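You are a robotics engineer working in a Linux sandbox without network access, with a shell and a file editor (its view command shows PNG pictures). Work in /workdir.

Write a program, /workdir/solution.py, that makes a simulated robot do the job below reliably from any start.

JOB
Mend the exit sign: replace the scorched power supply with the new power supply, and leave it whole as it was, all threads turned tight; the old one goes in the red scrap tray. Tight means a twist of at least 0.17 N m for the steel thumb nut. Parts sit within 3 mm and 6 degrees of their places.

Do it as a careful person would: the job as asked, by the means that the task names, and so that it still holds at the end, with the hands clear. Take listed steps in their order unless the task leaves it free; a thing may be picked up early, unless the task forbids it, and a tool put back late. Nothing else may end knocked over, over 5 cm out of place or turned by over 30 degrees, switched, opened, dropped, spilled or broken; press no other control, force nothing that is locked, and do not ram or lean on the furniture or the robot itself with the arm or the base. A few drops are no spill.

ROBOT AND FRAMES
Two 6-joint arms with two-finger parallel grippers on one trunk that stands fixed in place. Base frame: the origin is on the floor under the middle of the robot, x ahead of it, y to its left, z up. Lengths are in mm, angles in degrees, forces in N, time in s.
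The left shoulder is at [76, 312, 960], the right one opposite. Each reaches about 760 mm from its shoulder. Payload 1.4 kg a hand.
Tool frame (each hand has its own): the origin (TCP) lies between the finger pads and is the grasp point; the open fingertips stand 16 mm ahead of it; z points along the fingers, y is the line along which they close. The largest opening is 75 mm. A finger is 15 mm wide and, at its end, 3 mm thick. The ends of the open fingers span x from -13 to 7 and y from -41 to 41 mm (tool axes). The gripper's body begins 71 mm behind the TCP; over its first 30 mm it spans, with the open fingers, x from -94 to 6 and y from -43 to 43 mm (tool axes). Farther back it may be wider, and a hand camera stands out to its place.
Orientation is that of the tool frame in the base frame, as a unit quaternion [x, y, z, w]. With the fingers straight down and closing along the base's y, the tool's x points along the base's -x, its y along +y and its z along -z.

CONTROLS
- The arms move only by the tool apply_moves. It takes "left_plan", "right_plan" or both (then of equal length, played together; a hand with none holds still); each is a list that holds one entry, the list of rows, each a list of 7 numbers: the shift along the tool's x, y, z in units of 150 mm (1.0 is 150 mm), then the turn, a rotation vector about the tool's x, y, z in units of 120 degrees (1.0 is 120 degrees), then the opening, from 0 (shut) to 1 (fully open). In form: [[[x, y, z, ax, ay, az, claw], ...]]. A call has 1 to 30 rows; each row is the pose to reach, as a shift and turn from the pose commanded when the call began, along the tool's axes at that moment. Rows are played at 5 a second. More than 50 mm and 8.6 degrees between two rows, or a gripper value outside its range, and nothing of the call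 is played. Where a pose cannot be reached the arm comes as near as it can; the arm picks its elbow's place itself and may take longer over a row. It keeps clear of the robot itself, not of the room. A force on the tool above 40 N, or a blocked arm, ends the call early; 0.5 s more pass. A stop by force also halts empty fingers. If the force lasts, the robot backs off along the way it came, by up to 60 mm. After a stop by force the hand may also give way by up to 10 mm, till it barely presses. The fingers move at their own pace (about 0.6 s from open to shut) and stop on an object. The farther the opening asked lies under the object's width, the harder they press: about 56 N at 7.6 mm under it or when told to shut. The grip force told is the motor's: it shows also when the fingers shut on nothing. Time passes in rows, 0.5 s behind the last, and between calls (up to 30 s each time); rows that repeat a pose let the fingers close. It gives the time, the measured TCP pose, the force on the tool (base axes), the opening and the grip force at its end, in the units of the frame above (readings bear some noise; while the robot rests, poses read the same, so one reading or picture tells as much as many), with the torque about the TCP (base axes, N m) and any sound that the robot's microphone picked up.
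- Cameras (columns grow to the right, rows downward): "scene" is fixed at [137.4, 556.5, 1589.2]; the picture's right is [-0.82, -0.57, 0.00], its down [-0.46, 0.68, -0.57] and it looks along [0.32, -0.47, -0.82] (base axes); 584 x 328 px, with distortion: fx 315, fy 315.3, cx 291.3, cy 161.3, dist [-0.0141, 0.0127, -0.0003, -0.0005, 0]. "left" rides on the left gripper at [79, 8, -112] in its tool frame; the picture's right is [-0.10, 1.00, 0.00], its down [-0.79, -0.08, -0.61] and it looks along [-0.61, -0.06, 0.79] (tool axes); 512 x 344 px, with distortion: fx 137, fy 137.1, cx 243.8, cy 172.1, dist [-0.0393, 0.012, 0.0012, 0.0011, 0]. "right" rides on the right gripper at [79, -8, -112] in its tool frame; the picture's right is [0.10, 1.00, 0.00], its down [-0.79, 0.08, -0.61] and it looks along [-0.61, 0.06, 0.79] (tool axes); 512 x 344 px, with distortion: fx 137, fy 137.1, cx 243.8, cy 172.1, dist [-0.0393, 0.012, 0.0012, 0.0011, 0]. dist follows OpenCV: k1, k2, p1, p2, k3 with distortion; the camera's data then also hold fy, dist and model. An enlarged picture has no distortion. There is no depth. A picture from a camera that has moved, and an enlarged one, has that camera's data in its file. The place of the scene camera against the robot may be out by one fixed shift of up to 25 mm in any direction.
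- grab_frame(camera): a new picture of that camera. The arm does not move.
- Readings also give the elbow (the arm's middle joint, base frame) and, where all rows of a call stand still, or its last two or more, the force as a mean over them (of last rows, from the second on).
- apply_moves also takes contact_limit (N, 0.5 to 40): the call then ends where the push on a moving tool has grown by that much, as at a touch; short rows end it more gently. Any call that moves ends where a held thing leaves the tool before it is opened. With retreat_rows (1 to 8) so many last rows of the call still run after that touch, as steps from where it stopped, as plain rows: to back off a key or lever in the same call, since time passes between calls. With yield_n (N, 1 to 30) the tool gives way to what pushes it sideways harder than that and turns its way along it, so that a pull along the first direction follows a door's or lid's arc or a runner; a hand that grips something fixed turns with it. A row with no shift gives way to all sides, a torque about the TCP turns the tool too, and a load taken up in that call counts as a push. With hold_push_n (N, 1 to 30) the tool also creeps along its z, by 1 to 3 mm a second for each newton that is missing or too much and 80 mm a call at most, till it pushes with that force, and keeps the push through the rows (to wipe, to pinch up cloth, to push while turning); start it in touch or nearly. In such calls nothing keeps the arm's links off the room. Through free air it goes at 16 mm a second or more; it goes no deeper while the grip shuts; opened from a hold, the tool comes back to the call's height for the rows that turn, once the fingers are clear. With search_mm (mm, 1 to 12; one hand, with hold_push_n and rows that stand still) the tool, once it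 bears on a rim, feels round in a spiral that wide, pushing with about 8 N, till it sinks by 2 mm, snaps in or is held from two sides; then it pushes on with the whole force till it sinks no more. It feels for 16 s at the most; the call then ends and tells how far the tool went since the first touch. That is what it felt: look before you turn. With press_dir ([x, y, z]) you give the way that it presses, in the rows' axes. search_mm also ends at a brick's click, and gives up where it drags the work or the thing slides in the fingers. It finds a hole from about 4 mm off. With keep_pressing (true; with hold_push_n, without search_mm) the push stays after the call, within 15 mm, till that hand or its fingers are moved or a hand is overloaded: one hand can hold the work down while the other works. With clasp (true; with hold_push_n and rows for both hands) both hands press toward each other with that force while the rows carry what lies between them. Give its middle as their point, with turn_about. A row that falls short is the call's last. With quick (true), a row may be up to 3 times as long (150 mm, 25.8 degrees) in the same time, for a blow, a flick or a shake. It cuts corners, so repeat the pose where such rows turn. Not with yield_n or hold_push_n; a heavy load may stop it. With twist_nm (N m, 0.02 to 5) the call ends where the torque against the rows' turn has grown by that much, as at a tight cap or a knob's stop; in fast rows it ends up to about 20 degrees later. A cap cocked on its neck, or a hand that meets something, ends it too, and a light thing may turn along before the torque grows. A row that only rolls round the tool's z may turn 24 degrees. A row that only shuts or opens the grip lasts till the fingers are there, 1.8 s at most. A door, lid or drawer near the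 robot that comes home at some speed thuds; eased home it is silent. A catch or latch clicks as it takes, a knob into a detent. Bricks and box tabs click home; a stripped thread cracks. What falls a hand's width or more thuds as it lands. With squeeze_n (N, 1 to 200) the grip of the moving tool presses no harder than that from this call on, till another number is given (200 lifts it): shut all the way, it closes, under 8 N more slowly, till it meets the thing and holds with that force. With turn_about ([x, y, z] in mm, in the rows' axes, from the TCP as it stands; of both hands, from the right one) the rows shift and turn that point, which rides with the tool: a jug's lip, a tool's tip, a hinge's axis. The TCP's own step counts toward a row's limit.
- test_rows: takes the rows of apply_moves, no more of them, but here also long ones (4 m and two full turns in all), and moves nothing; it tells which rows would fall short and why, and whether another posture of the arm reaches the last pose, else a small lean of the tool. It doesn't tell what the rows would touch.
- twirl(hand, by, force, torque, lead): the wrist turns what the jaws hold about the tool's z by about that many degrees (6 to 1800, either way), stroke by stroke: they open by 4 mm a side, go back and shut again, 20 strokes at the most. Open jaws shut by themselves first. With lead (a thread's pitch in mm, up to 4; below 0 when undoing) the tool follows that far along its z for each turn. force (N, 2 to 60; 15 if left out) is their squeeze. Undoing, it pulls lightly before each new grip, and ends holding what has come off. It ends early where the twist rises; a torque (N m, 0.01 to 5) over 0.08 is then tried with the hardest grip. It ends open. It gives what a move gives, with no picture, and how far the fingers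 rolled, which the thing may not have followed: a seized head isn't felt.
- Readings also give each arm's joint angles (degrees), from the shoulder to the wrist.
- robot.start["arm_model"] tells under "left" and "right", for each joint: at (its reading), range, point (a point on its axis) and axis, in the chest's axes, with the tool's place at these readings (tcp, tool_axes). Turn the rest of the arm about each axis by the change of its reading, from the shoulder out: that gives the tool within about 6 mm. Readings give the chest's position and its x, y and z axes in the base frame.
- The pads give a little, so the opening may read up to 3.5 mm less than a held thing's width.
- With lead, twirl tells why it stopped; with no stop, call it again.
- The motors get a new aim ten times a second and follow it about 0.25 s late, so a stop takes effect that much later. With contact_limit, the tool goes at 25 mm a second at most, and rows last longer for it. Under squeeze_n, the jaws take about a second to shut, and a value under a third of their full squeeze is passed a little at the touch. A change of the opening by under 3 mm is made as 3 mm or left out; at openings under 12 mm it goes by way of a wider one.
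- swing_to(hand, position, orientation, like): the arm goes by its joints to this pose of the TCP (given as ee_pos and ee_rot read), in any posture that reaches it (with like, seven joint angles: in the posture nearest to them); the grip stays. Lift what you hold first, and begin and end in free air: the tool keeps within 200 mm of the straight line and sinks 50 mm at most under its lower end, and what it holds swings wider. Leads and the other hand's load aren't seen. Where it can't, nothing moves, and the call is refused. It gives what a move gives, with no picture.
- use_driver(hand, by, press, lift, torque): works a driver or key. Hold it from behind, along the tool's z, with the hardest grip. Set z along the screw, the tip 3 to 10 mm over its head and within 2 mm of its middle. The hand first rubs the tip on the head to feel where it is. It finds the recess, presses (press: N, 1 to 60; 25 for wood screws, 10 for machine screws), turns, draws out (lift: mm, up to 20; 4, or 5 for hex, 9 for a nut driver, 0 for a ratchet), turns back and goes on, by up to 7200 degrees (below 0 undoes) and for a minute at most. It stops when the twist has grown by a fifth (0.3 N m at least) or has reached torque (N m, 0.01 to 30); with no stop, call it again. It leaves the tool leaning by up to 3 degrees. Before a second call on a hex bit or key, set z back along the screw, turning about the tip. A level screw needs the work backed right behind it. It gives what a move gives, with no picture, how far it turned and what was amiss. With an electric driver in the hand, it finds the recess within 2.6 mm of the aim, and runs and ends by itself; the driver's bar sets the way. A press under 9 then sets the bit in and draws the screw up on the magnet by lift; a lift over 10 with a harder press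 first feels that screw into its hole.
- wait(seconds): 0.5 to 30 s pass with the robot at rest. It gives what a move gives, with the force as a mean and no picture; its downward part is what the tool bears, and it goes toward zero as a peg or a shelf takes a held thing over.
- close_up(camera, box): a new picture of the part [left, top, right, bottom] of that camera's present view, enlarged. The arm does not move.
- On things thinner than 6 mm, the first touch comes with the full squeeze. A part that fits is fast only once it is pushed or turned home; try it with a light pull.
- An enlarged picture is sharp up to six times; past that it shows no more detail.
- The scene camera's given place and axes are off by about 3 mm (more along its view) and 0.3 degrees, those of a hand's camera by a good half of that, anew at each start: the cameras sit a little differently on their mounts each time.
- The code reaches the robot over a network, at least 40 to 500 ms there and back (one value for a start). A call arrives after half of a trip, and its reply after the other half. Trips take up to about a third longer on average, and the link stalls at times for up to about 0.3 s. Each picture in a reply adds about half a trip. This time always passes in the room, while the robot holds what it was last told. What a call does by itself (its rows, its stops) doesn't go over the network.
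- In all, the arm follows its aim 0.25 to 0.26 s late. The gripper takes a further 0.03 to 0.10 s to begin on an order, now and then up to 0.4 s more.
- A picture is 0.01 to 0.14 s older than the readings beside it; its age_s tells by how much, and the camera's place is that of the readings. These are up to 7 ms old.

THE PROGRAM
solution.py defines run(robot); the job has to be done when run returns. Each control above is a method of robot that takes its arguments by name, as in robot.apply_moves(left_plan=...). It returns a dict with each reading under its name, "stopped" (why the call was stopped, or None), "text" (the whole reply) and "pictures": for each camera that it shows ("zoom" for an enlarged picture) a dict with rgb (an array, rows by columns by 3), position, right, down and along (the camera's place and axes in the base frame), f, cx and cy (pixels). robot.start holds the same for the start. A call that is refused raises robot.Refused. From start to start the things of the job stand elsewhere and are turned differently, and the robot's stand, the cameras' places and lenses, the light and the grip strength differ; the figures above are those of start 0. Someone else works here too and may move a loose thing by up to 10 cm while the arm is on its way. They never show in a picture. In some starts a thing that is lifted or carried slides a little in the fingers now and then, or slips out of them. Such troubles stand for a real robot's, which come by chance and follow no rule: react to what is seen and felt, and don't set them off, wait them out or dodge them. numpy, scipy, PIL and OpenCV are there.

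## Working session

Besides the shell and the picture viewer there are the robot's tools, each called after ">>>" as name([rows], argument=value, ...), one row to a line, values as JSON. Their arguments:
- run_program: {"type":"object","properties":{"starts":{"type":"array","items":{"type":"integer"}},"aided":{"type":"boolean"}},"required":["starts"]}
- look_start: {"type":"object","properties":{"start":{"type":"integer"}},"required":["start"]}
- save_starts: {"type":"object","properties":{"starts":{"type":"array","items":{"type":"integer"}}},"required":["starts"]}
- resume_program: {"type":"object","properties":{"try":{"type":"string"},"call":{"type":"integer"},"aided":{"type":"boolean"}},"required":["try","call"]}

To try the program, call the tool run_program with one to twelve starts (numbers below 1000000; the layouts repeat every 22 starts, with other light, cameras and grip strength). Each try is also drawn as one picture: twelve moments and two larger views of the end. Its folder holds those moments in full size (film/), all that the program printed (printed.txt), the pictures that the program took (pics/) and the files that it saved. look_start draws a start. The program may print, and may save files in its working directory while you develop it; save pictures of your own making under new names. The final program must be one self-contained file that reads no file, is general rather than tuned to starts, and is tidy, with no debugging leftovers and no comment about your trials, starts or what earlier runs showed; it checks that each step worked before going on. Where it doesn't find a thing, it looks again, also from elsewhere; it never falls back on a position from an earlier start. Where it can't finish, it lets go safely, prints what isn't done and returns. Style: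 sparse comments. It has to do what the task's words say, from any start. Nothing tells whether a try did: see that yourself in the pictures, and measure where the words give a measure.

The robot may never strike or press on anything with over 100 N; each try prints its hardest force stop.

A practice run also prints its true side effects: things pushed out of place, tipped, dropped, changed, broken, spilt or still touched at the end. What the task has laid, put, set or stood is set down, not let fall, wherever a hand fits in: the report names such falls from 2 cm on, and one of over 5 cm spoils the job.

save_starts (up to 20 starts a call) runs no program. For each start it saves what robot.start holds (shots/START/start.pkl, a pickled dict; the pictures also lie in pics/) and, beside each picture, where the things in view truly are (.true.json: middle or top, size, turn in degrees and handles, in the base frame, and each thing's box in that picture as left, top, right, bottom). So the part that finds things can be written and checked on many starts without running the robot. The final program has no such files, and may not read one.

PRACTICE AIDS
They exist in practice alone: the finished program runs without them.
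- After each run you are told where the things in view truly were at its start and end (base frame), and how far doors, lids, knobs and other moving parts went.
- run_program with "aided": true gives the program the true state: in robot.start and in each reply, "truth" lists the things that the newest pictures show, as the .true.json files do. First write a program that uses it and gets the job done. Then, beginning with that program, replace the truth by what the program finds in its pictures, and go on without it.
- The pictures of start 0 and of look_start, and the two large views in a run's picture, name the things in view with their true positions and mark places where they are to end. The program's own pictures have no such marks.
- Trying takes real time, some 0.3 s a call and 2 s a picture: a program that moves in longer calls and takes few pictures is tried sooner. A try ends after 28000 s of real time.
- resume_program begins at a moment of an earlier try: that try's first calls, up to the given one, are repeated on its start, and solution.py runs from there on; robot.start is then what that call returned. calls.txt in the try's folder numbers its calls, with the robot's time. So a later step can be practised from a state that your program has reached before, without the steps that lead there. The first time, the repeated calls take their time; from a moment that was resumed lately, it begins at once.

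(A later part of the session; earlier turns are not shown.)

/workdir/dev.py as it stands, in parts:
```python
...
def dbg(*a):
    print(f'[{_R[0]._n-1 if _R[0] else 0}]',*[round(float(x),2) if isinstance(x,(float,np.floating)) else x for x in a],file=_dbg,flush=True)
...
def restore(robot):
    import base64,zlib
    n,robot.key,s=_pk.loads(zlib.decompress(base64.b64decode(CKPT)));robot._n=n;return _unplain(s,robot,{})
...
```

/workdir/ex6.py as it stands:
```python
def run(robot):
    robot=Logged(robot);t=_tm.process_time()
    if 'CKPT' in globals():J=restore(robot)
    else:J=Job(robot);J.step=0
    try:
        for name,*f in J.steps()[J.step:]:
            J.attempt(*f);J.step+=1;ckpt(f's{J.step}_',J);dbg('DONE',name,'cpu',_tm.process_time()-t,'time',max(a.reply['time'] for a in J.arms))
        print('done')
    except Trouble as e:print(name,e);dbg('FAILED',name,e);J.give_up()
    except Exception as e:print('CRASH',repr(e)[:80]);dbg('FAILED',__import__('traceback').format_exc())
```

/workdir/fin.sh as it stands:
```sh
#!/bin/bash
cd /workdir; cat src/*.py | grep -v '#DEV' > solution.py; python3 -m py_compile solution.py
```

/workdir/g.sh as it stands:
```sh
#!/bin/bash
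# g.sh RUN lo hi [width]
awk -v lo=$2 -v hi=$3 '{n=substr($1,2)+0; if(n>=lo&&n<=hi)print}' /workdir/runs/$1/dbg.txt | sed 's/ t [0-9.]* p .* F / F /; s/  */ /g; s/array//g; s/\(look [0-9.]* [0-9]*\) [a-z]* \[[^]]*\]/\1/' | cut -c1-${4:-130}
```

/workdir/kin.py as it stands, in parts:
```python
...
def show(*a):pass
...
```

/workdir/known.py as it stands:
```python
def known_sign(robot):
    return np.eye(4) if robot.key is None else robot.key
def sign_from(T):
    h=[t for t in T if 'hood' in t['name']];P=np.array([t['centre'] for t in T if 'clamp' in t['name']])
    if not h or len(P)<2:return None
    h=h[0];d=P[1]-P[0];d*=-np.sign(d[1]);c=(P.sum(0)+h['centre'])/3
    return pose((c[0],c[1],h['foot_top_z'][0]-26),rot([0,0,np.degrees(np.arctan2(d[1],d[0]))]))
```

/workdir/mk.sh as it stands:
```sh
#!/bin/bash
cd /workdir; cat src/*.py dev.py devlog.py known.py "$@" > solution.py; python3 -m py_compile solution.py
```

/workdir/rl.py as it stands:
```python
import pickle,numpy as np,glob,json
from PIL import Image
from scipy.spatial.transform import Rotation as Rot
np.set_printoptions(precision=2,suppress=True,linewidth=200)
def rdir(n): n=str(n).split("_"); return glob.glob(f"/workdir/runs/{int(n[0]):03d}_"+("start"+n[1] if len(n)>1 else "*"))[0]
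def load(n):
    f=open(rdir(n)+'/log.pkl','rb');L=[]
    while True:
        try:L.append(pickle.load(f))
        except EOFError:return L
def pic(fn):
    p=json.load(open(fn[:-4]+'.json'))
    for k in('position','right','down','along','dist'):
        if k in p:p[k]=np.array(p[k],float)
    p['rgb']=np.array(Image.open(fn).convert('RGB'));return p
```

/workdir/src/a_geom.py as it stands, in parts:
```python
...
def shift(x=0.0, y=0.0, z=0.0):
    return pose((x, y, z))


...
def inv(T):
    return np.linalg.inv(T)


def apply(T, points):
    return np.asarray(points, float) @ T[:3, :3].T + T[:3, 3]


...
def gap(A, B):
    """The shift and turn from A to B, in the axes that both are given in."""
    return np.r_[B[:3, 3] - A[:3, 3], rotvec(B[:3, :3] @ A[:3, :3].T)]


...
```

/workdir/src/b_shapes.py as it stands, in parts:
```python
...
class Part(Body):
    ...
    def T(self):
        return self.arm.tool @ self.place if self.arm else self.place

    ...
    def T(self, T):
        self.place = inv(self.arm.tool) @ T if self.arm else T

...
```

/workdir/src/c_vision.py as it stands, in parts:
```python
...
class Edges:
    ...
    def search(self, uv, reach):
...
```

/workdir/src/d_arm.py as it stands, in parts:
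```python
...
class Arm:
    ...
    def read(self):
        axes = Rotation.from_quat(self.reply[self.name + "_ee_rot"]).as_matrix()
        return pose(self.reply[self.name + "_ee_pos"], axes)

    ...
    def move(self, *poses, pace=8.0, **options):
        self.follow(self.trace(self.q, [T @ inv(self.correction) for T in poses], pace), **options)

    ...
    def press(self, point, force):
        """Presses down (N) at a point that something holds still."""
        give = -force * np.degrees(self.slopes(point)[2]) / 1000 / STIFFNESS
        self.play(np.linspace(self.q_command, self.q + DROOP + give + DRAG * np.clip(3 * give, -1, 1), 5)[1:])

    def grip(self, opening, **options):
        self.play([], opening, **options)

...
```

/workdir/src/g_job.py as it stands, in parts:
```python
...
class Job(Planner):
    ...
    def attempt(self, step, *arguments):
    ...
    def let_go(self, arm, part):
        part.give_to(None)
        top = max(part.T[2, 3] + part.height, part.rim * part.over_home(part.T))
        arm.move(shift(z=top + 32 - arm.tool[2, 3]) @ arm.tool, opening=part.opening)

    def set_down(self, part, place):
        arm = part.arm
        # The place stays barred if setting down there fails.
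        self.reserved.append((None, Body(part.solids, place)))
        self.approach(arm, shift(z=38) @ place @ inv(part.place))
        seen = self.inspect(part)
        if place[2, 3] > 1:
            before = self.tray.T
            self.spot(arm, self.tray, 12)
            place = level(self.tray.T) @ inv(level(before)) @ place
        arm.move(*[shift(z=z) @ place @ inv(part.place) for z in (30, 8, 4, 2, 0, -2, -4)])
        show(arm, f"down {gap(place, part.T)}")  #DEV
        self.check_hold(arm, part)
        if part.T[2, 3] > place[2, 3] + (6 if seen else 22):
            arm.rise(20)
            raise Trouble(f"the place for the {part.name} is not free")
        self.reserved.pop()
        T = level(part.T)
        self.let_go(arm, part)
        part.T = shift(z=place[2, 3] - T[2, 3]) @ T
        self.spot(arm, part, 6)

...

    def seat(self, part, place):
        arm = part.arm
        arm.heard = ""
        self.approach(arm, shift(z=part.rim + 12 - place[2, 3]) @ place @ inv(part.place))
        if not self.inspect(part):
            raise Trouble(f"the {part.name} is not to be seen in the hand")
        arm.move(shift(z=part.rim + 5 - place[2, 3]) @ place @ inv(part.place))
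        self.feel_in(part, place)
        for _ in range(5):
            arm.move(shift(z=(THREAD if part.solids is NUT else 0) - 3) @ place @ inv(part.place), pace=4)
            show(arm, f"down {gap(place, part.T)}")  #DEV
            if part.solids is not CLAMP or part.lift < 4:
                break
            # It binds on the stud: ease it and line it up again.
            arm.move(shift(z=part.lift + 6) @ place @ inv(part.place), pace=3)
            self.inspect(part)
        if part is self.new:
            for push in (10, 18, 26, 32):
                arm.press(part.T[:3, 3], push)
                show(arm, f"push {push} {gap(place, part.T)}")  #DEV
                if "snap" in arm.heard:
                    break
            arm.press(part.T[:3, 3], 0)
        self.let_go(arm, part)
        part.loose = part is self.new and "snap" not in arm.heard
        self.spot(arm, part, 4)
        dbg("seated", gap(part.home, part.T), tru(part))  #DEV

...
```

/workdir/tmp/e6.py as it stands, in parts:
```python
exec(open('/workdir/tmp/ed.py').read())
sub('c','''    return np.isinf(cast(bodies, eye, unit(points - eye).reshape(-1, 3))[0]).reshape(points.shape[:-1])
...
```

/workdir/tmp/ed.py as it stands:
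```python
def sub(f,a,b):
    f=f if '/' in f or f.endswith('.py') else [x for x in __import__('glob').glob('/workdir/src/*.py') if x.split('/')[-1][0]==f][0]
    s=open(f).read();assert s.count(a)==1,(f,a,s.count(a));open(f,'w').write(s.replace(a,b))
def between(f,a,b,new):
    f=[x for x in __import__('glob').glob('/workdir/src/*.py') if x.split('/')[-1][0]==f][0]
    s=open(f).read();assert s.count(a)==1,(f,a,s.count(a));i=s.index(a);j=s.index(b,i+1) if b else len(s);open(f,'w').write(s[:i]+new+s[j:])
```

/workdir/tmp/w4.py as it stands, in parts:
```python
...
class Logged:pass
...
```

```bash
cd /workdir && ./g.sh 049_start127 186 221 150 | grep -v "look\|label\|CKPT"; echo; ./g.sh 049_start123 383 404 140 | grep -v "look\|label\|CKPT"
```

```text
[187] fit117 new supply 0.87 67 [ 0.84 -0. 0.59 -0.09 -0.18 -0.2 ]
[187] tap -0.34 [-1.56 -1.54 -5.74 0.06 0.29 0.6 ] []
[189] fit121 new supply 0.91 66 [-0.31 -0.06 -0.22 -0.07 -0.08 -0.08]
[189] tap -0.14 [ 0.06 -2.44 -5.54 0.15 0.31 0.36] []
[191] fit123 new supply 0.9 65 [-0.38 -0.04 -0.25 0.01 0.08 0. ]
[191] sunk 3.81 [-0.48 0.23 -1.59 0.71 0.2 0.09]
[192] down [-0.46 -0.67 1.5 -0.21 0.06 0.01] F [-0.3, -1.7, 7.4] T [0.01, 0.12, 0.04] w 23.4 39.6 
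[193] push 10 [ 1.33 -1.12 -0.25 -0.16 -0.31 -0.09] F [-0.3, 0.0, 15.1] T [0.1, 0.03, 0.07] w 23.4 39.3 
[194] push 18 [ 3.52 -2. -1.64 -0.44 -0.62 -0.2 ] F [-0.8, -0.9, 23.2] T [0.12, 0.11, 0.03] w 23.4 39.2 
[195] push 26 [ 7.43 -5.57 -7.53 -1.05 -1.22 -0.21] F [1.9, -0.7, 30.9] T [0.21, 0.16, 0.05] w 23.4 39.0 
[196] !! apply_moves None stopped in row 4 (right hand): the force on the tool passed its limit at 44 N (the readings are from after the stop); the co
[196] TROUBLE stopped in row 4 (right hand): the force on the tool passed its limit at 44 N (the readings are from after the stop); the commanded pose
[200] plan new supply 1.93 22 [('right', ([ 4., -0., 21.]), 20, ([ 0., -114.]), -90, 0)]
[201] route inf 66.92 [300, 300] 0
[202] arrived [-2.52 1.6 2.22 0.35 0.1 -0.03]
[203] fit126 new supply 0.89 99 [-0.1 0.73 -0.35 0.31 0.03 -0.17]
[204] down [ 2.4 -1.53 0.05 -0.08 -0.4 -0.2 ] F [-1.4, -0.3, 8.9] T [0.06, -0.04, -0.05] w 23.4 40.0 
[206] fit128 new supply 0.92 119 [ 0.04 -0.24 0.19 0.08 -0.01 0.64]
[206] plan new supply 8.07 22 [('right', ([23., -0., 26.]), 20, ([0., 0.]), 0, 90)]
[206] route inf 57.43 [300, 300] 0
[207] arrived [ 0.5 0.23 -0.43 -0.05 -0.14 0.06]
[208] fit130 new supply 0.91 112 [ 0.05 -0.03 0.04 0.09 0.01 0.09]
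[210] fit132 new supply 0.84 120 [ 0.07 0.03 -0.09 0. 0. -0.31]
[210] reach new supply [-1.39 0.72 1.25]
[212] route inf 69.83 [300, 300] 0
[213] arrived [-2.18 0.32 1.12 0.14 0.21 0.04]
[214] fit135 new supply 0.92 55 [-0.17 -0.17 0.37 0.05 -0.15 0.36]
[217] fit137 new supply 0.96 49 [ 0.21 0.05 -0.03 -0.11 -0.43 0.11]
[217] sunk 4.04 [-0.36 -0.1 -1.36 0.67 0.04 0.26]
[218] down [-0.75 -0. 1.56 -0.44 0.07 -0.13] F [-0.5, 0.4, 5.0] T [-0.06, -0.05, -0.05] w 23.4 37.8 
[219] push 10 [ 2.27 -0.75 -0.16 -0.66 -0.61 -0.22] F [-2.6, -0.4, 12.1] T [0.09, -0.29, -0.01] w 23.4 38.0 
[220] !! apply_moves snap None None
[220] push 18 [ 5.76 -2.84 -3.4 -0.8 -1.25 -0.27] F [0.1, 0.3, 21.9] T [0.24, -0.22, 0.09] w 23.4 37.6 ('heard', 'snap')

[383] stroke 22.3 0.07 0.0 [ 3. -3.06 0.16 -0.63 -0.7 0.52] []
[384] stroke 22.3 0.3 0.0 [ 0.9 -3.18 0.3 -0.79 -0.84 2.28] []
[385] stroke 23.0 0.21 0.0 [-0.22 -4.36 0.21 -0.92 -0.94 2.1 ] []
[386] !! apply_moves None stopped in row 4 (right hand): the held thing left the tool; the commanded pose is now the measured one None
[386] TROUBLE stopped in row 4 (right hand): the held thing left the tool; the commanded pose is now the measured one
[390] route inf 106.62 [300, 300] 0
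[391] arrived [-0.98 -1.62 -3.76 -0.29 -0.39 0.05]
[395] stroke -117.91 right 35 [ -7 119]
[395] route inf 116.19 [300, 300] 0
[396] arrived [-0.17 0.25 -0.49 -0.21 -0.16 -0.02]
[397] fit290 left thumb nut 0.64 39 [-0. 0.04 -0.75 -0.01 0. 0. ]
[399] fit293 left thumb nut 0.77 40 [-0.06 0.03 0.02 -0.02 -0. 0. ]
[399] reach left thumb nut [-1.27 1.75 -0.12]
[401] stroke 23.0 0.38 0.0 [ 2.44 1.78 -1.22 1.01 -0.21 1.76] []
[401] tight 0.38 [ 0.41 -0.72 0.4 -0.9 0.41 2.71]
[403] screwed [0. 0. 0. 0. 0. 0.] []
[403] DONE tighten the left thumb nut cpu 68.4 time 1152.5
[403] route inf 114.17 [300, 300] 0
[404] arrived [-0.82 -0.41 -1.87 -0.22 -0.47 0.28]
```

```bash
cd /workdir && ./g.sh 049_start127 172 185 120 | grep -v "look\|label\|CKPT\|route\|arrived"; for r in runs/04[0-9]_*; do python3 - $r <<'E'
import sys,re
L=open(sys.argv[1]+'/dbg.txt').read().split('\n');o=[]
for i,l in enumerate(L):
    if ' plan new supply' in l:g=re.findall(r"\('(\w+)', array\(\[([^\]]*)\]\), (\d+)",l)[-1]
    if ' push 10' in l:
        j=max(k for k in range(i) if ' down ' in L[k]);p=re.search(r' p \[([^\]]*)\]',L[j]).group(1).split();d=re.search(r'down \[([^\]]*)\]',L[j]).group(1).split()
        P=[x for x in L[i:i+7] if ' push ' in x]
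        o.append(f"{g[0][0]}{g[2]} x{float(p[0])-float(d[0]):.0f} z{float(p[2])-float(d[2])-21.1:.1f} d{d[2]} F"+','.join(re.search(r'F \[[^\]]*, ([-\d]+)[.\d]*\]',x).group(1) for x in P)+('S' if 'snap' in P[-1] else ' NO'))
if o:print(sys.argv[1][-3:],' | '.join(o),end=' ;; ')
E
done
```

```text
[172] fit107 new supply 0.91 88 [ 0.03 0.14 0.56 0.14 0.1 -0.08]
[173] down [ 3.04 -0.79 0.06 -0.14 -0.08 -0.06] F [-2.2, -0.2, 6.7] T [-0.2, -0.07, -0.05] w 23.4 39.7 
[175] fit109 new supply 0.98 127 [ 0.51 0.23 0.11 0.07 -0.04 0.04]
[178] fit111 new supply 0.98 65 [-0.54 0.34 -0. -0.02 0.02 0.1 ]
[180] fit113 new supply 0.93 55 [ 0. 0.1 -0.1 -0.02 0.01 0.14]
[180] reach new supply [-1.05 0.23 2.15]
[184] fit115 new supply 0.98 77 [-0.45 0.11 0.25 -0.04 0.19 0.07]
t58 l20 x-5 z22.1 d1.7 F12,22S ;; t61 r20 x4 z24.0 d1.2 F14S ;; t62 l30 x-26 z22.8 d1.19 F12,21S ;; t64 l25 x-16 z24.1 d1.3 F12,20S ;; t65 r35 x26 z23.4 d1.52 F10S ;; t66 l20 x-3 z20.0 d2.97 F12,21,29,37 NO | l20 x-4 z24.1 d0.9 F13S ;; t67 l20 x-3 z37.2 d2.81 F10S ;; t68 l20 x-14 z24.1 d1.67 F10,19S ;; t74 r25 x15 z23.7 d1.7 F12S ;; t62 l20 x-4 z23.8 d2.18 F10S ;; t67 l20 x-4 z25.3 d1.74 F14S ;; t71 r20 x5 z23.7 d2.19 F12S ;; 100 l20 x-4 z24.8 d1.38 F13,22S ;; 101 r20 x27 z21.8 d0.31 F14,22,30,38 NO ;; 102 l20 x-5 z24.0 d1.15 F10S ;; 103 l20 x-6 z24.5 d1.95 F11,21S ;; 104 r30 x26 z22.6 d2.31 F11,20S ;; 105 r20 x4 z23.5 d1.32 F12,23S ;; 107 r20 x3 z23.3 d1.27 F11S ;; 108 l25 x-16 z23.4 d1.6 F10S ;; 109 r20 x5 z23.8 d2.05 F12S ;; 110 l20 x-4 z22.5 d1.13 F13,21S ;; 111 l20 x-4 z20.0 d1.34 F13,22,29,39 NO | l20 x-5 z21.7 d1.02 F13S ;; 112 l20 x-13 z22.9 d2.17 F12,21S ;; 113 l20 x-5 z23.2 d2.35 F11,21S ;; 114 l25 x-14 z21.2 d2.8 F11S ;; 115 r20 x3 z24.6 d2.52 F12,20S ;; 116 l25 x-25 z20.9 d1.72 F12,22,29,36 NO ;; 117 l20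 x-4 z24.3 d0.07 F12S ;; 118 r25 x18 z21.1 d1.24 F12,21S ;; 119 l25 x-16 z22.7 d2.04 F14S ;; 120 l20 x-2 z23.7 d0.96 F12,22S ;; 121 l20 x1 z27.4 d0.58 F13S ;; 122 l20 x-5 z24.0 d1.25 F12S ;; 123 r20 x6 z24.9 d0.54 F13,23S ;; 127 r20 x4 z20.6 d1.5 F15,23,30 NO | r20 x24 z22.1 d1.56 F12,21S ;; 
```

```bash
cd /workdir && python3 - <<'E'
exec(open('tmp/ed.py').read())
between('g','''        if part is self.new:
            for push in''','''        self.let_go(arm, part)
        part.loose''','''        if part is self.new:
            self.snap_in(part)
''')
sub('g','''    def seat(self, part, place):
''','''    def snap_in(self, part):
        """Presses a part home till it snaps; between pushes it grips anew, as deep fingertips bear on the deck."""
        arm = part.arm
        for push in (10, 18, 0, 18, 24, 28):
            arm.press(part.T[:3, 3], push)
            show(arm, f"push {push} {gap(part.home, part.T)}")  #DEV
            if "snap" in arm.heard:
                break
            if not push:
                pads = apply(inv(part.place), (0, 0, 10))
                part.place = part.place @ shift(z=pads[2] - part.grip_height - 2)
                arm.move(part.home @ inv(part.place), opening=part.opening)
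                arm.grip(0)
        arm.press(part.T[:3, 3], 0)

    def seat(self, part, place):
''')
E
sed -n '/^class Part/,$p' src/b_shapes.py; cat ck.py; ls runs/049_start127/ck*s7* runs/047_start111/ck*s7*
```

```text
class Part(Body):
    """A loose thing. It is gripped across its y axis, at a height and at one of some places along its x axis.
    rim is the height at which it first meets the sign on its way home, play how far off it may be there."""

    def __init__(self, name, shape, home, material, grip_height=0.0, grip_places=(0,), rim=0.0, play=0.0):
        self.arm, self.found, self.loose = None, True, False
        super().__init__(shape, home)
        self.name, self.shape, self.home, self.material = name, shape, home, material
        self.upright_grip, self.rim, self.play = (grip_height, grip_places), rim, play
        self.lay(UPRIGHT)

    def lay(self, lie):
        self.lie, self.tipped, self.solids = lie, lie != UPRIGHT, laid(self.shape, lie)
        self.round = self.shape is NUT and lie[1] % 180 == 0
        self.points = Body(self.solids).cloud()
        self.length, self.width, self.height = np.ptp(self.points, axis=0)
        tipped_grip = 0.6 * self.height, (0.2 * self.length,)
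        self.grip_height, self.grip_places = tipped_grip if self.tipped else self.upright_grip
        self.opening = min(round(self.width) + 22, 75)

    @property
    def T(self):
        return self.arm.tool @ self.place if self.arm else self.place

    @T.setter
    def T(self, T):
        self.place = inv(self.arm.tool) @ T if self.arm else T

    @property
    def lift(self):
        return self.T[2, 3] - self.home[2, 3]

    def give_to(self, arm):
        T, self.arm = self.T, arm
        self.T = T

    def over_home(self, T):
        return norm(T[:2, 3] - self.home[:2, 3]) < 5 and tilt_of(T) < 12 and not self.tipped

    def is_home(self):
        """Whether it rests in its seat; a nut anywhere on its thread."""
        off = gap(self.home, self.T)
        if self.solids is NUT:
            off[2:] = max(off[2] - THREAD, 0), tilt_of(self.T), 0, 0
        at_rest = self.found and not (self.arm or self.loose or self.tipped)
        return at_rest and norm(off[:3]) < 2.4 and norm(off[3:]) < 4.5

    def fits(self, width):
        return np.ptp(self.solids[0].corners[:, 1]) - 4 < width < self.width + (5 if self.tipped else 2)
import sys,glob,base64,zlib
from rl import rdir
f=glob.glob(rdir(sys.argv[1])+f'/ck_*{sys.argv[2]}*.pkl')[0]
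open('/workdir/solution.py','a').write('\nCKPT=%r\n'%base64.b64encode(zlib.compress(open(f,'rb').read())).decode());print(f)
runs/047_start111/ck_162_s7_.pkl
runs/049_start127/ck_163_s7_.pkl
```

```bash
cd /workdir && cat > ex10.py <<'E'
def run(robot):
    robot=Logged(robot);J=restore(robot)
    J.new.grip_height=12.5;si=J.snap_in
    def snap_in(p):p.grip_height=16.5;si(p)
    J.snap_in=snap_in
    J.attempt(J.put_in,J.new);print('done')
E
./mk.sh ex10.py && python3 ck.py 47_111 s7
```

```text
/workdir/runs/047_start111/ck_162_s7_.pkl
```

>>> resume_program(try="047_start111", call=162, aided=true)

```text
start 111: the program ran to its end; ended at 730 s after 96 calls; force stops 0; side effects: none; picture: runs/050_start111/film.png
truly, at the start (base frame, mm): green sign hood middle [512.0, 46.0, 782.0], turned -83.0 degrees; black end clamp middle [497.0, 173.0, 785.0], turned -83.0 degrees; black end clamp middle [527.0, -81.0, 785.0], turned 97.0 degrees; new power supply middle [372.0, 361.0, 750.0], turned -148.0 degrees; steel thumb nut middle [496.0, 179.0, 813.0], turned -83.0 degrees; steel thumb nut middle [528.0, -87.0, 813.0], turned -83.0 degrees; scrap tray top [457.0, -273.0, 742.0], turned -62.0 degrees; blue plug lead middle [342.0, 462.0, 741.0]; red plug lead middle [328.0, 576.0, 741.0]; blue barrel plug middle [424.0, 505.0, 745.0], turned -83.0 degrees; blue barrel plug middle [432.0, 439.0, 745.0], turned -83.0 degrees; red barrel plug middle [418.0, 553.0, 745.0], turned -83.0 degrees; red barrel plug middle [411.0, 619.0, 745.0], turned -83.0 degrees; red scrap tray middle [457.0, -273.0, 753.0], turned -62.0 degrees; exit sign leaflet middle [658.0, 46.0, 887.0], turned -82.0 degrees
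truly, at the end (base frame, mm): green sign hood middle [407.0, 264.0, 756.0], turned 7.0 degrees; black end clamp middle [340.0, 167.0, 759.0], turned -23.0 degrees; black end clamp middle [426.0, -103.0, 759.0], turned 82.0 degrees; new power supply middle [512.0, 46.0, 771.0], turned -83.0 degrees; steel thumb nut middle [405.0, 157.0, 746.0], turned -149.0 degrees; steel thumb nut middle [543.0, -166.0, 746.0], turned -53.0 degrees; scorched power supply middle [453.0, -272.0, 754.0], turned -121.0 degrees; scrap tray top [457.0, -273.0, 742.0], turned -62.0 degrees; exit sign leaflet middle [658.0, 46.0, 887.0], turned -82.0 degrees; red scrap tray middle [457.0, -273.0, 753.0], turned -62.0 degrees; blue barrel plug middle [432.0, 439.0, 745.0], turned -83.0 degrees; blue plug lead middle [342.0, 462.0, 741.0]; blue barrel plug middle [424.0, 505.0, 745.0], turned -83.0 degrees
done
```

```bash
cd /workdir && r=$(ls runs | tail -1); echo $r; ./g.sh $r 0 400 150 | grep "push\|TROU\|seated\|sunk\| down "
```

```text
050_start111
[175] down [-1.12 -1.2 -0.32 -0.38 0.27 0.01] F [0.6, 1.4, 4.0] T [-0.14, -0.02, -0.04] w 23.5 35.5 
[227] TROUBLE the new supply does not go into its seat
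[235] down [-0.98 -0.51 0.65 -0.15 0.02 -0.18] F [-1.1, -0.3, 4.5] T [0.01, -0.09, 0.03] w 23.5 35.5 
[248] sunk 3.76 [ 0.21 0.04 -1.64 0.05 0.06 -0.16]
[249] down [ 0.72 -0.49 1.35 0.08 -0.14 -0.02] F [0.9, -0.7, 4.4] T [-0.01, 0.08, 0.01] w 23.5 35.3 
[250] push 10 [-0.94 -1.28 -0.24 -0.03 0.41 0.02] F [2.5, -2.5, 14.8] T [-0.14, 0.07, -0.08] w 23.5 35.8 
[251] push 18 [-3.53 -4.23 -2.91 -0.48 1.06 -0.07] F [2.3, -1.7, 22.0] T [-0.28, 0.12, -0.04] w 23.5 35.9 
[252] push 0 [ 0.03 0.15 2.01 0.31 -0.15 0.16] F [2.5, -0.8, -0.9] T [0.05, 0.05, 0.03] w 23.5 35.5 
[255] push 18 [-2.34 -4.47 -6.79 -0.48 0.91 -0.56] F [0.7, -0.9, 21.3] T [-0.47, -0.02, -0.03] w 23.5 35.9 ('heard', 'snap')
[258] seated [ 0.11 0.05 0.06 -0.01 0.05 0.26] [([0.0, 0.0, 33.0], 0, 0)]
```

```bash
cd /workdir && ./fin.sh && python3 lint.py; ./mk.sh ex6.py; cp -r src old/src_0104h
```

```text
(no output)
```

>>> run_program(starts=[124,125,126,128,129,130,131,132,136,141])

```text
start 124: the program ran to its end; ended at 1247 s after 413 calls; force stops 0; side effects: none; picture: runs/051_start124/film.png
truly, at the start (base frame, mm): green sign hood middle [513.0, 90.0, 792.0], turned -86.0 degrees; black end clamp middle [505.0, 218.0, 794.0], turned -86.0 degrees; black end clamp middle [522.0, -37.0, 794.0], turned 94.0 degrees; new power supply middle [414.0, 292.0, 760.0], turned 40.0 degrees; steel thumb nut middle [504.0, 224.0, 822.0], turned -86.0 degrees; steel thumb nut middle [522.0, -43.0, 822.0], turned -86.0 degrees; scrap tray top [492.0, -197.0, 752.0], turned -107.0 degrees; blue plug lead middle [364.0, 514.0, 751.0]; red plug lead middle [356.0, 629.0, 751.0]; blue barrel plug middle [453.0, 487.0, 755.0], turned -86.0 degrees; blue barrel plug middle [448.0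, 553.0, 755.0], turned -86.0 degrees; red barrel plug middle [445.0, 601.0, 755.0], turned -86.0 degrees; red scrap tray middle [492.0, -197.0, 763.0], turned -107.0 degrees; red barrel plug middle [441.0, 667.0, 755.0], turned -86.0 degrees
truly, at the end (base frame, mm): green sign hood middle [513.0, 91.0, 792.0], turned -86.0 degrees; black end clamp middle [504.0, 219.0, 794.0], turned -86.0 degrees; black end clamp middle [521.0, -37.0, 794.0], turned 95.0 degrees; new power supply middle [513.0, 90.0, 781.0], turned -86.0 degrees; steel thumb nut middle [504.0, 224.0, 822.0], turned 72.0 degrees; steel thumb nut middle [522.0, -43.0, 822.0], turned -24.0 degrees; scorched power supply middle [490.0, -199.0, 764.0], turned 88.0 degrees; scrap tray top [492.0, -197.0, 752.0], turned -107.0 degrees; red scrap tray middle [492.0, -197.0, 763.0], turned -107.0 degrees; blue barrel plug middle [453.0, 487.0, 755.0], turned -86.0 degrees; blue plug lead middle [364.0, 514.0, 751.0]; exit sign leaflet middle [659.0, 110.0, 897.0], turned -87.0 degrees; blue barrel plug middle [448.0, 553.0, 755.0], turned -86.0 degrees
done

start 125: the program ran to its end; ended at 1254 s after 447 calls; force stops 0; side effects: none; picture: runs/051_start125/film.png
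truly, at the start (base frame, mm): green sign hood middle [513.0, 83.0, 778.0], turned -85.0 degrees; black end clamp middle [503.0, 211.0, 780.0], turned -85.0 degrees; black end clamp middle [524.0, -44.0, 780.0], turned 95.0 degrees; new power supply middle [356.0, 85.0, 746.0], turned -24.0 degrees; steel thumb nut middle [503.0, 217.0, 808.0], turned -85.0 degrees; steel thumb nut middle [524.0, -50.0, 808.0], turned -85.0 degrees; scrap tray top [460.0, -173.0, 738.0], turned -107.0 degrees; blue plug lead middle [358.0, 504.0, 737.0]; red scrap tray middle [460.0, -173.0, 749.0], turned -107.0 degrees; red plug lead middle [349.0, 619.0, 737.0]; blue barrel plug middle [448.0, 478.0, 741.0], turned -85.0 degrees; blue barrel plug middle [442.0, 544.0, 741.0], turned -85.0 degrees; red barrel plug middle [438.0, 593.0, 741.0], turned -85.0 degrees; red barrel plug middle [433.0, 659.0, 741.0], turned -85.0 degrees
truly, at the end (base frame, mm): green sign hood middle [514.0, 83.0, 778.0], turned -85.0 degrees; black end clamp middle [502.0, 210.0, 780.0], turned -86.0 degrees; black end clamp middle [523.0, -45.0, 780.0], turned 95.0 degrees; new power supply middle [513.0, 83.0, 767.0], turned -86.0 degrees; steel thumb nut middle [488.0, 300.0, 741.0], turned 149.0 degrees; steel thumb nut middle [534.0, -56.0, 813.0], turned 66.0 degrees; scorched power supply middle [463.0, -174.0, 750.0], turned -107.0 degrees; scrap tray top [463.0, -173.0, 738.0], turned -107.0 degrees; red scrap tray middle [463.0, -173.0, 749.0], turned -107.0 degrees; exit sign leaflet middle [639.0, 193.0, 883.0], turned -82.0 degrees; blue plug lead middle [358.0, 504.0, 737.0]; blue barrel plug middle [448.0, 478.0, 741.0], turned -85.0 degrees; blue barrel plug middle [442.0,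 544.0, 741.0], turned -85.0 degrees
put on the right thumb nut the right thumb nut is not between the fingers

start 126: the program ran to its end; ended at 1201 s after 390 calls; force stops 0; side effects: none; picture: runs/051_start126/film.png
truly, at the start (base frame, mm): green sign hood middle [499.0, 68.0, 793.0], turned -84.0 degrees; black end clamp middle [486.0, 195.0, 796.0], turned -84.0 degrees; black end clamp middle [513.0, -60.0, 796.0], turned 96.0 degrees; new power supply middle [501.0, 391.0, 761.0], turned 6.0 degrees; steel thumb nut middle [486.0, 201.0, 824.0], turned -84.0 degrees; steel thumb nut middle [513.0, -66.0, 824.0], turned -84.0 degrees; scrap tray top [469.0, -255.0, 753.0], turned -105.0 degrees; blue plug lead middle [335.0, 485.0, 752.0]; red plug lead middle [324.0, 600.0, 752.0]; blue barrel plug middle [425.0, 461.0, 756.0], turned -84.0 degrees; blue barrel plug middle [419.0, 527.0, 756.0], turned -84.0 degrees; red barrel plug middle [413.0, 576.0, 756.0], turned -84.0 degrees; red scrap tray middle [469.0, -255.0, 764.0], turned -105.0 degrees; red barrel plug middle [407.0, 642.0, 756.0], turned -84.0 degrees; exit sign leaflet middle [636.0, 20.0, 898.0], turned -87.0 degrees
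truly, at the end (base frame, mm): green sign hood middle [500.0, 68.0, 793.0], turned -84.0 degrees; black end clamp middle [486.0, 195.0, 796.0], turned -84.0 degrees; black end clamp middle [512.0, -60.0, 796.0], turned 97.0 degrees; new power supply middle [500.0, 68.0, 782.0], turned -84.0 degrees; steel thumb nut middle [486.0, 201.0, 824.0], turned 144.0 degrees; steel thumb nut middle [513.0, -66.0, 824.0], turned -107.0 degrees; scorched power supply middle [466.0, -257.0, 765.0], turned -120.0 degrees; scrap tray top [469.0, -255.0, 753.0], turned -105.0 degrees; red scrap tray middle [469.0, -255.0, 764.0], turned -105.0 degrees; blue barrel plug middle [425.0, 461.0, 756.0], turned -84.0 degrees; blue plug lead middle [335.0, 485.0, 752.0]; blue barrel plug middle [419.0, 527.0, 756.0], turned -84.0 degrees; exit sign leaflet middle [636.0, 20.0, 898.0], turned -87.0 degrees; red barrel plug middle [413.0, 576.0, 756.0], turned -84.0 degrees; red plug lead middle [324.0, 600.0, 752.0]
done

start 128: the program ran to its end; ended at 1434 s after 408 calls; force stops 0; side effects: none; picture: runs/051_start128/film.png
truly, at the start (base frame, mm): green sign hood middle [527.0, 93.0, 777.0], turned -88.0 degrees; black end clamp middle [522.0, 220.0, 780.0], turned -88.0 degrees; black end clamp middle [532.0, -35.0, 780.0], turned 92.0 degrees; new power supply middle [608.0, 331.0, 745.0], turned -102.0 degrees; steel thumb nut middle [522.0, 226.0, 808.0], turned -88.0 degrees; steel thumb nut middle [532.0, -41.0, 808.0], turned -88.0 degrees; scrap tray top [492.0, -184.0, 737.0], turned -78.0 degrees; blue plug lead middle [390.0, 520.0, 736.0]; red plug lead middle [386.0, 635.0, 736.0]; blue barrel plug middle [478.0, 490.0, 740.0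], turned -88.0 degrees; blue barrel plug middle [475.0, 556.0, 740.0], turned -88.0 degrees; red scrap tray middle [492.0, -184.0, 748.0], turned -78.0 degrees; red barrel plug middle [474.0, 605.0, 740.0], turned -88.0 degrees; red barrel plug middle [471.0, 671.0, 740.0], turned -88.0 degrees; exit sign leaflet middle [671.0, 51.0, 882.0], turned -85.0 degrees
truly, at the end (base frame, mm): green sign hood middle [527.0, 93.0, 777.0], turned -88.0 degrees; black end clamp middle [521.0, 221.0, 780.0], turned -87.0 degrees; black end clamp middle [531.0, -36.0, 780.0], turned 97.0 degrees; new power supply middle [527.0, 93.0, 766.0], turned -88.0 degrees; steel thumb nut middle [522.0, 226.0, 808.0], turned 170.0 degrees; steel thumb nut middle [532.0, -41.0, 808.0], turned -104.0 degrees; scorched power supply middle [491.0, -186.0, 749.0], turned 87.0 degrees; scrap tray top [492.0, -184.0, 737.0], turned -78.0 degrees; red scrap tray middle [492.0, -184.0, 748.0], turned -78.0 degrees; blue plug lead middle [390.0, 520.0, 736.0]; blue barrel plug middle [478.0, 490.0, 740.0], turned -88.0 degrees; exit sign leaflet middle [676.0, 50.0, 882.0], turned -87.0 degrees
done

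start 129: the program ran to its end; ended at 1352 s after 459 calls; force stops 0; side effects: none; picture: runs/051_start129/film.png
truly, at the start (base frame, mm): green sign hood middle [525.0, 88.0, 791.0], turned -84.0 degrees; black end clamp middle [511.0, 215.0, 793.0], turned -84.0 degrees; black end clamp middle [539.0, -39.0, 793.0], turned 96.0 degrees; new power supply middle [443.0, 81.0, 759.0], turned -76.0 degrees; steel thumb nut middle [510.0, 221.0, 821.0], turned -84.0 degrees; steel thumb nut middle [540.0, -45.0, 821.0], turned -84.0 degrees; scrap tray top [498.0, -232.0, 751.0], turned -108.0 degrees; blue plug lead middle [357.0, 504.0, 750.0]; red plug lead middle [344.0, 619.0, 750.0]; blue barrel plug middle [447.0, 481.0, 754.0], turned -84.0 degrees; blue barrel plug middle [440.0, 547.0, 754.0], turned -84.0 degrees; red barrel plug middle [434.0, 595.0, 754.0], turned -84.0 degrees; red barrel plug middle [427.0, 661.0, 754.0], turned -84.0 degrees; red scrap tray middle [498.0, -232.0, 762.0], turned -108.0 degrees
truly, at the end (base frame, mm): green sign hood middle [524.0, 88.0, 791.0], turned -84.0 degrees; black end clamp middle [510.0, 215.0, 793.0], turned -84.0 degrees; black end clamp middle [538.0, -39.0, 793.0], turned 99.0 degrees; new power supply middle [525.0, 88.0, 780.0], turned -83.0 degrees; steel thumb nut middle [510.0, 221.0, 821.0], turned 130.0 degrees; steel thumb nut middle [540.0, -45.0, 821.0], turned -52.0 degrees; scorched power supply middle [496.0, -233.0, 763.0], turned 87.0 degrees; scrap tray top [498.0, -232.0, 751.0], turned -108.0 degrees; red scrap tray middle [498.0, -232.0, 762.0], turned -108.0 degrees; blue plug lead middle [357.0, 504.0, 750.0]; blue barrel plug middle [447.0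, 481.0, 754.0], turned -84.0 degrees; blue barrel plug middle [440.0, 547.0, 754.0], turned -84.0 degrees; exit sign leaflet middle [674.0, 65.0, 896.0], turned -82.0 degrees
done

start 130: the program ran to its end; ended at 1251 s after 393 calls; force stops 0; side effects: none; picture: runs/051_start130/film.png
truly, at the start (base frame, mm): green sign hood middle [531.0, 41.0, 786.0], turned -97.0 degrees; black end clamp middle [546.0, 168.0, 788.0], turned -97.0 degrees; black end clamp middle [516.0, -86.0, 788.0], turned 83.0 degrees; new power supply middle [428.0, 175.0, 754.0], turned -29.0 degrees; steel thumb nut middle [546.0, 174.0, 816.0], turned -97.0 degrees; steel thumb nut middle [516.0, -92.0, 816.0], turned -97.0 degrees; scrap tray top [406.0, -204.0, 746.0], turned -125.0 degrees; red scrap tray middle [406.0, -204.0, 757.0], turned -125.0 degrees; blue plug lead middle [461.0, 484.0, 745.0]; red plug lead middle [474.0, 599.0, 745.0]; blue barrel plug middle [543.0, 442.0, 749.0], turned -97.0 degrees; blue barrel plug middle [551.0, 507.0, 749.0], turned -97.0 degrees; exit sign leaflet middle [670.0, -63.0, 891.0], turned -98.0 degrees; red barrel plug middle [556.0, 556.0, 749.0], turned -97.0 degrees; red barrel plug middle [564.0, 621.0, 749.0], turned -97.0 degrees
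truly, at the end (base frame, mm): green sign hood middle [531.0, 41.0, 786.0], turned -97.0 degrees; black end clamp middle [545.0, 169.0, 788.0], turned -95.0 degrees; black end clamp middle [516.0, -87.0, 788.0], turned 84.0 degrees; new power supply middle [531.0, 41.0, 775.0], turned -97.0 degrees; steel thumb nut middle [546.0, 174.0, 816.0], turned -121.0 degrees; steel thumb nut middle [516.0, -92.0, 816.0], turned -119.0 degrees; scorched power supply middle [404.0, -205.0, 758.0], turned -110.0 degrees; scrap tray top [406.0, -204.0, 746.0], turned -125.0 degrees; red scrap tray middle [406.0, -204.0, 757.0], turned -125.0 degrees; blue plug lead middle [461.0, 484.0, 745.0]; blue barrel plug middle [543.0, 442.0, 749.0], turned -97.0 degrees; exit sign leaflet middle [670.0, -63.0, 891.0], turned -98.0 degrees; blue barrel plug middle [551.0, 507.0, 749.0], turned -97.0 degrees
done

start 131: the program ran to its end; ended at 1374 s after 405 calls; force stops 0; side effects: none; picture: runs/051_start131/film.png
truly, at the start (base frame, mm): green sign hood middle [502.0, 23.0, 791.0], turned -96.0 degrees; black end clamp middle [515.0, 150.0, 794.0], turned -96.0 degrees; black end clamp middle [488.0, -104.0, 794.0], turned 84.0 degrees; new power supply middle [381.0, 233.0, 759.0], turned -159.0 degrees; steel thumb nut middle [516.0, 156.0, 822.0], turned -96.0 degrees; steel thumb nut middle [487.0, -110.0, 822.0], turned -96.0 degrees; scrap tray top [390.0, -270.0, 751.0], turned -73.0 degrees; red scrap tray middle [390.0, -270.0, 762.0], turned -73.0 degrees; blue plug lead middle [428.0, 466.0, 750.0]; red plug lead middle [441.0, 581.0, 750.0]; blue barrel plug middle [511.0, 424.0, 754.0], turned -96.0 degrees; blue barrel plug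 middle [518.0, 490.0, 754.0], turned -96.0 degrees; red barrel plug middle [524.0, 538.0, 754.0], turned -96.0 degrees; exit sign leaflet middle [639.0, 10.0, 896.0], turned -91.0 degrees; red barrel plug middle [531.0, 604.0, 754.0], turned -96.0 degrees
truly, at the end (base frame, mm): green sign hood middle [502.0, 23.0, 791.0], turned -96.0 degrees; black end clamp middle [515.0, 150.0, 794.0], turned -95.0 degrees; black end clamp middle [488.0, -105.0, 794.0], turned 84.0 degrees; new power supply middle [502.0, 23.0, 780.0], turned -96.0 degrees; steel thumb nut middle [516.0, 156.0, 822.0], turned 177.0 degrees; steel thumb nut middle [487.0, -110.0, 822.0], turned -98.0 degrees; scorched power supply middle [389.0, -271.0, 763.0], turned -103.0 degrees; scrap tray top [390.0, -270.0, 751.0], turned -73.0 degrees; red scrap tray middle [390.0, -270.0, 762.0], turned -73.0 degrees; blue plug lead middle [428.0, 466.0, 750.0]; blue barrel plug middle [511.0, 424.0, 754.0], turned -96.0 degrees; blue barrel plug middle [518.0, 490.0, 754.0], turned -96.0 degrees; exit sign leaflet middle [639.0, 10.0, 896.0], turned -91.0 degrees
done

start 132: the program ran to its end; ended at 1262 s after 425 calls; force stops 0; side effects: none; picture: runs/051_start132/film.png
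truly, at the start (base frame, mm): green sign hood middle [508.0, 101.0, 787.0], turned -87.0 degrees; black end clamp middle [502.0, 228.0, 789.0], turned -87.0 degrees; black end clamp middle [513.0, -27.0, 789.0], turned 93.0 degrees; new power supply middle [473.0, 403.0, 755.0], turned -125.0 degrees; steel thumb nut middle [502.0, 234.0, 817.0], turned -87.0 degrees; steel thumb nut middle [514.0, -33.0, 817.0], turned -87.0 degrees; scrap tray top [523.0, -178.0, 747.0], turned -96.0 degrees; blue plug lead middle [368.0, 527.0, 746.0]; red plug lead middle [363.0, 643.0, 746.0]; blue barrel plug middle [456.0, 498.0, 750.0], turned -87.0 degrees; red scrap tray middle [523.0, -178.0, 758.0], turned -96.0 degrees; blue barrel plug middle [453.0, 564.0, 750.0], turned -87.0 degrees; red barrel plug middle [451.0, 613.0, 750.0], turned -87.0 degrees; red barrel plug middle [448.0, 679.0, 750.0], turned -87.0 degrees
truly, at the end (base frame, mm): green sign hood middle [508.0, 100.0, 787.0], turned -87.0 degrees; black end clamp middle [501.0, 229.0, 789.0], turned -87.0 degrees; black end clamp middle [512.0, -27.0, 789.0], turned 95.0 degrees; new power supply middle [508.0, 101.0, 776.0], turned -87.0 degrees; steel thumb nut middle [502.0, 234.0, 817.0], turned -176.0 degrees; steel thumb nut middle [514.0, -33.0, 817.0], turned -103.0 degrees; scorched power supply middle [521.0, -178.0, 759.0], turned 99.0 degrees; scrap tray top [523.0, -178.0, 747.0], turned -96.0 degrees; red scrap tray middle [523.0, -178.0, 758.0], turned -96.0 degrees; exit sign leaflet middle [658.0, 167.0, 892.0], turned -87.0 degrees; blue barrel plug middle [456.0, 498.0, 750.0], turned -87.0 degrees; blue plug lead middle [368.0, 527.0, 746.0]; blue barrel plug middle [453.0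, 564.0, 750.0], turned -87.0 degrees
done

start 136: the program ran to its end; ended at 1167 s after 378 calls; force stops 0; side effects: none; picture: runs/051_start136/film.png
truly, at the start (base frame, mm): green sign hood middle [509.0, -24.0, 789.0], turned -93.0 degrees; black end clamp middle [515.0, 104.0, 791.0], turned -93.0 degrees; black end clamp middle [503.0, -152.0, 791.0], turned 87.0 degrees; new power supply middle [407.0, 283.0, 757.0], turned 23.0 degrees; steel thumb nut middle [515.0, 110.0, 819.0], turned -93.0 degrees; steel thumb nut middle [502.0, -158.0, 819.0], turned -93.0 degrees; scrap tray top [451.0, -343.0, 749.0], turned -62.0 degrees; red scrap tray middle [451.0, -343.0, 760.0], turned -62.0 degrees; exit sign leaflet middle [629.0, -137.0, 894.0], turned -91.0 degrees; blue plug lead middle [410.0, 414.0, 748.0]; blue barrel plug middle [495.0, 377.0, 752.0], turned -93.0 degrees
truly, at the end (base frame, mm): green sign hood middle [509.0, -24.0, 789.0], turned -93.0 degrees; black end clamp middle [514.0, 105.0, 791.0], turned -92.0 degrees; black end clamp middle [502.0, -152.0, 791.0], turned 87.0 degrees; new power supply middle [509.0, -24.0, 778.0], turned -93.0 degrees; steel thumb nut middle [515.0, 110.0, 819.0], turned 166.0 degrees; steel thumb nut middle [502.0, -158.0, 819.0], turned -123.0 degrees; scorched power supply middle [448.0, -343.0, 761.0], turned -107.0 degrees; scrap tray top [451.0, -343.0, 749.0], turned -62.0 degrees; red scrap tray middle [451.0, -343.0, 760.0], turned -62.0 degrees; blue plug lead middle [410.0, 414.0, 748.0]; blue barrel plug middle [495.0, 377.0, 752.0], turned -93.0 degrees; exit sign leaflet middle [629.0, -137.0, 894.0], turned -91.0 degrees; blue barrel plug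 middle [498.0, 443.0, 752.0], turned -93.0 degrees; red plug lead middle [415.0, 529.0, 748.0]; red barrel plug middle [500.0, 491.0, 752.0], turned -93.0 degrees
done

start 141: the program ran to its end; ended at 1344 s after 457 calls; force stops 0; side effects: none; picture: runs/051_start141/film.png
truly, at the start (base frame, mm): green sign hood middle [479.0, -38.0, 783.0], turned -91.0 degrees; black end clamp middle [480.0, 90.0, 785.0], turned -91.0 degrees; black end clamp middle [478.0, -166.0, 785.0], turned 89.0 degrees; new power supply middle [557.0, 268.0, 751.0], turned -59.0 degrees; steel thumb nut middle [481.0, 96.0, 813.0], turned -91.0 degrees; steel thumb nut middle [478.0, -172.0, 813.0], turned -91.0 degrees; scrap tray top [425.0, -353.0, 743.0], turned -77.0 degrees; blue plug lead middle [364.0, 396.0, 742.0]; red plug lead middle [365.0, 511.0, 742.0]; blue barrel plug middle [451.0, 428.0, 746.0], turned -91.0 degrees; red scrap tray middle [425.0, -353.0, 754.0], turned -77.0 degrees; red barrel plug middle [451.0, 477.0, 746.0], turned -91.0 degrees; blue barrel plug middle [450.0, 362.0, 746.0], turned -91.0 degrees; exit sign leaflet middle [610.0, -141.0, 888.0], turned -87.0 degrees; red barrel plug middle [452.0, 543.0, 746.0], turned -91.0 degrees
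truly, at the end (base frame, mm): green sign hood middle [479.0, -38.0, 783.0], turned -91.0 degrees; black end clamp middle [480.0, 90.0, 785.0], turned -90.0 degrees; black end clamp middle [477.0, -165.0, 785.0], turned 90.0 degrees; steel thumb nut middle [481.0, 96.0, 813.0], turned 149.0 degrees; steel thumb nut middle [478.0, -172.0, 813.0], turned -111.0 degrees; scorched power supply middle [423.0, -356.0, 755.0], turned -92.0 degrees; scrap tray top [425.0, -353.0, 743.0], turned -77.0 degrees; red scrap tray middle [425.0, -353.0, 754.0], turned -77.0 degrees; blue plug lead middle [364.0, 396.0, 742.0]; blue barrel plug middle [450.0, 362.0, 746.0], turned -91.0 degrees; exit sign leaflet middle [612.0, -143.0, 888.0], turned -87.0 degrees; blue barrel plug middle [451.0, 428.0, 746.0], turned -91.0 degrees; red barrel plug middle [451.0, 477.0, 746.0], turned -91.0 degrees; red plug lead middle [365.0, 511.0, 742.0]; red barrel plug middle [452.0, 543.0, 746.0], turned -91.0 degrees
done
```

```bash
cd /workdir && python3 sm.py 051 | sed 's/| label[^|]*//'
```

```text
051_start124 taps 1 1 1 1 3 3 | seat 0.1 0.6 0.7 0.4 5.8 5.9 | fin 0.3 0.7 1.0 0.5 0.2 | tight 0.52 0.34 | push 10 18 | badlooks 0 | low 142:clamp0.5 158:clamp0.41
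    [152]pop; [186]snap; [211]the left end clamp is not to be seen in the hand
051_start125 taps 1 1 4 1 | seat 0.1 1.0 1.1 0.9 | fin | tight | push 10 | badlooks 0 | low 328:nut0.3 330:nut0.33 624:clamp0.59 638:clamp0.53 656:nut0.0 658:nut0.0 934:nut0.0 936:nut0.0 1908:nut0.0 1910:nut0.0
    [108]stopped in row 5 (right hand): the held thing left the tool;; [108]stopped in row 5 (right hand): the held thing left the tool; the comma; [127]the right thumb nut is not where it was; [182]pop; [202]snap; [261]the right thumb nut is not where it was; [279]the right thumb nut is not where it was; [315]the right thumb nut is not where it was; [329]the right thumb nut is not where it was; [363]the right thumb nut is not where it was; [377]the right thumb nut is not where it was; [391]the right thumb nut is not where it was; [444]the right thumb nut is not between the fingers; [444]put on the right thumb nut the right thumb nut is not between the fing
051_start126 taps 2 1 1 1 3 4 | seat 0.5 0.9 0.3 0.7 5.9 6.8 | fin 0.8 0.6 0.9 0.3 0.7 | tight 0.4 0.41 | push 10 18 0 18 | badlooks 0 | low 375:nut0.59
    [154]pop; [180]snap
051_start128 taps 1 1 5 1 3 1 | seat 0.2 1.8 0.6 0.8 5.9 6.3 | fin 1.3 1.1 2.0 0.6 0.8 | tight 0.36 0.55 | push 10 | badlooks 0 | low 240:nut0.46
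    [148]pop; [195]snap
051_start129 taps 2 1 1 1 3 3 | seat 0.6 0.9 0.7 0.3 5.6 6.3 | fin 0.5 0.4 0.6 0.3 0.3 | tight 0.47 0.46 | push 10 | badlooks 0 | low 400:hood0.05 402:hood0.05
    [125]stopped in row 12 (right hand): the held thing left the tool; [125]stopped in row 12 (right hand): the held thing left the tool; the comm; [180]pop; [214]snap; [220]the hood is not where it was
051_start130 taps 2 1 1 2 5 1 | seat 0.3 1.4 0.8 0.7 6.0 6.1 | fin 1.3 1.2 1.4 0.7 0.7 | tight 0.44 0.52 | push 10 | badlooks 0 | low
    [153]pop; [175]snap
051_start131 taps 1 1 1 1 3 1 | seat 0.1 1.7 0.9 0.3 6.3 6.3 | fin 1.3 0.9 2.0 1.0 0.5 | tight 0.37 0.4 | push 10 18 | badlooks 0 | low 176:supply0.22 178:supply0.22 285:nut0.61
    [152]pop; [174]the new supply is not where it was; [200]snap
051_start132 taps 1 1 1 2 3 5 | seat 0.5 0.8 0.3 0.7 5.5 6.5 | fin 0.9 0.4 0.6 0.7 0.2 | tight 0.36 0.35 | push 10 18 | badlooks 0 | low
    [151]pop; [168]the place for the scorched supply is not free; [208]snap
051_start136 taps 1 1 1 1 1 1 | seat 0.1 1.0 0.6 0.7 6.2 5.9 | fin 0.7 1.3 0.8 0.4 0.6 | tight 0.52 0.45 | push 10 | badlooks 0 | low 179:nut0.55
    [149]pop; [170]snap
051_start141 taps 2 1 1 3 2 1 | seat 0.3 1.7 1.7 1.3 6.2 6.8 | fin 0.5 0.9 1.1 0.8 0.3 | tight 0.47 0.44 | push 10 18 | badlooks 0 | low 176:hood0.28 178:hood0.29 300:hood0.28 314:hood0.36 316:hood0.38 556:hood0.36 570:hood0.39 572:hood0.41
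    [150]pop; [173]snap; [180]the hood is not where it was; [213]the hood is not where it was; [247]the hood is not where it was
```

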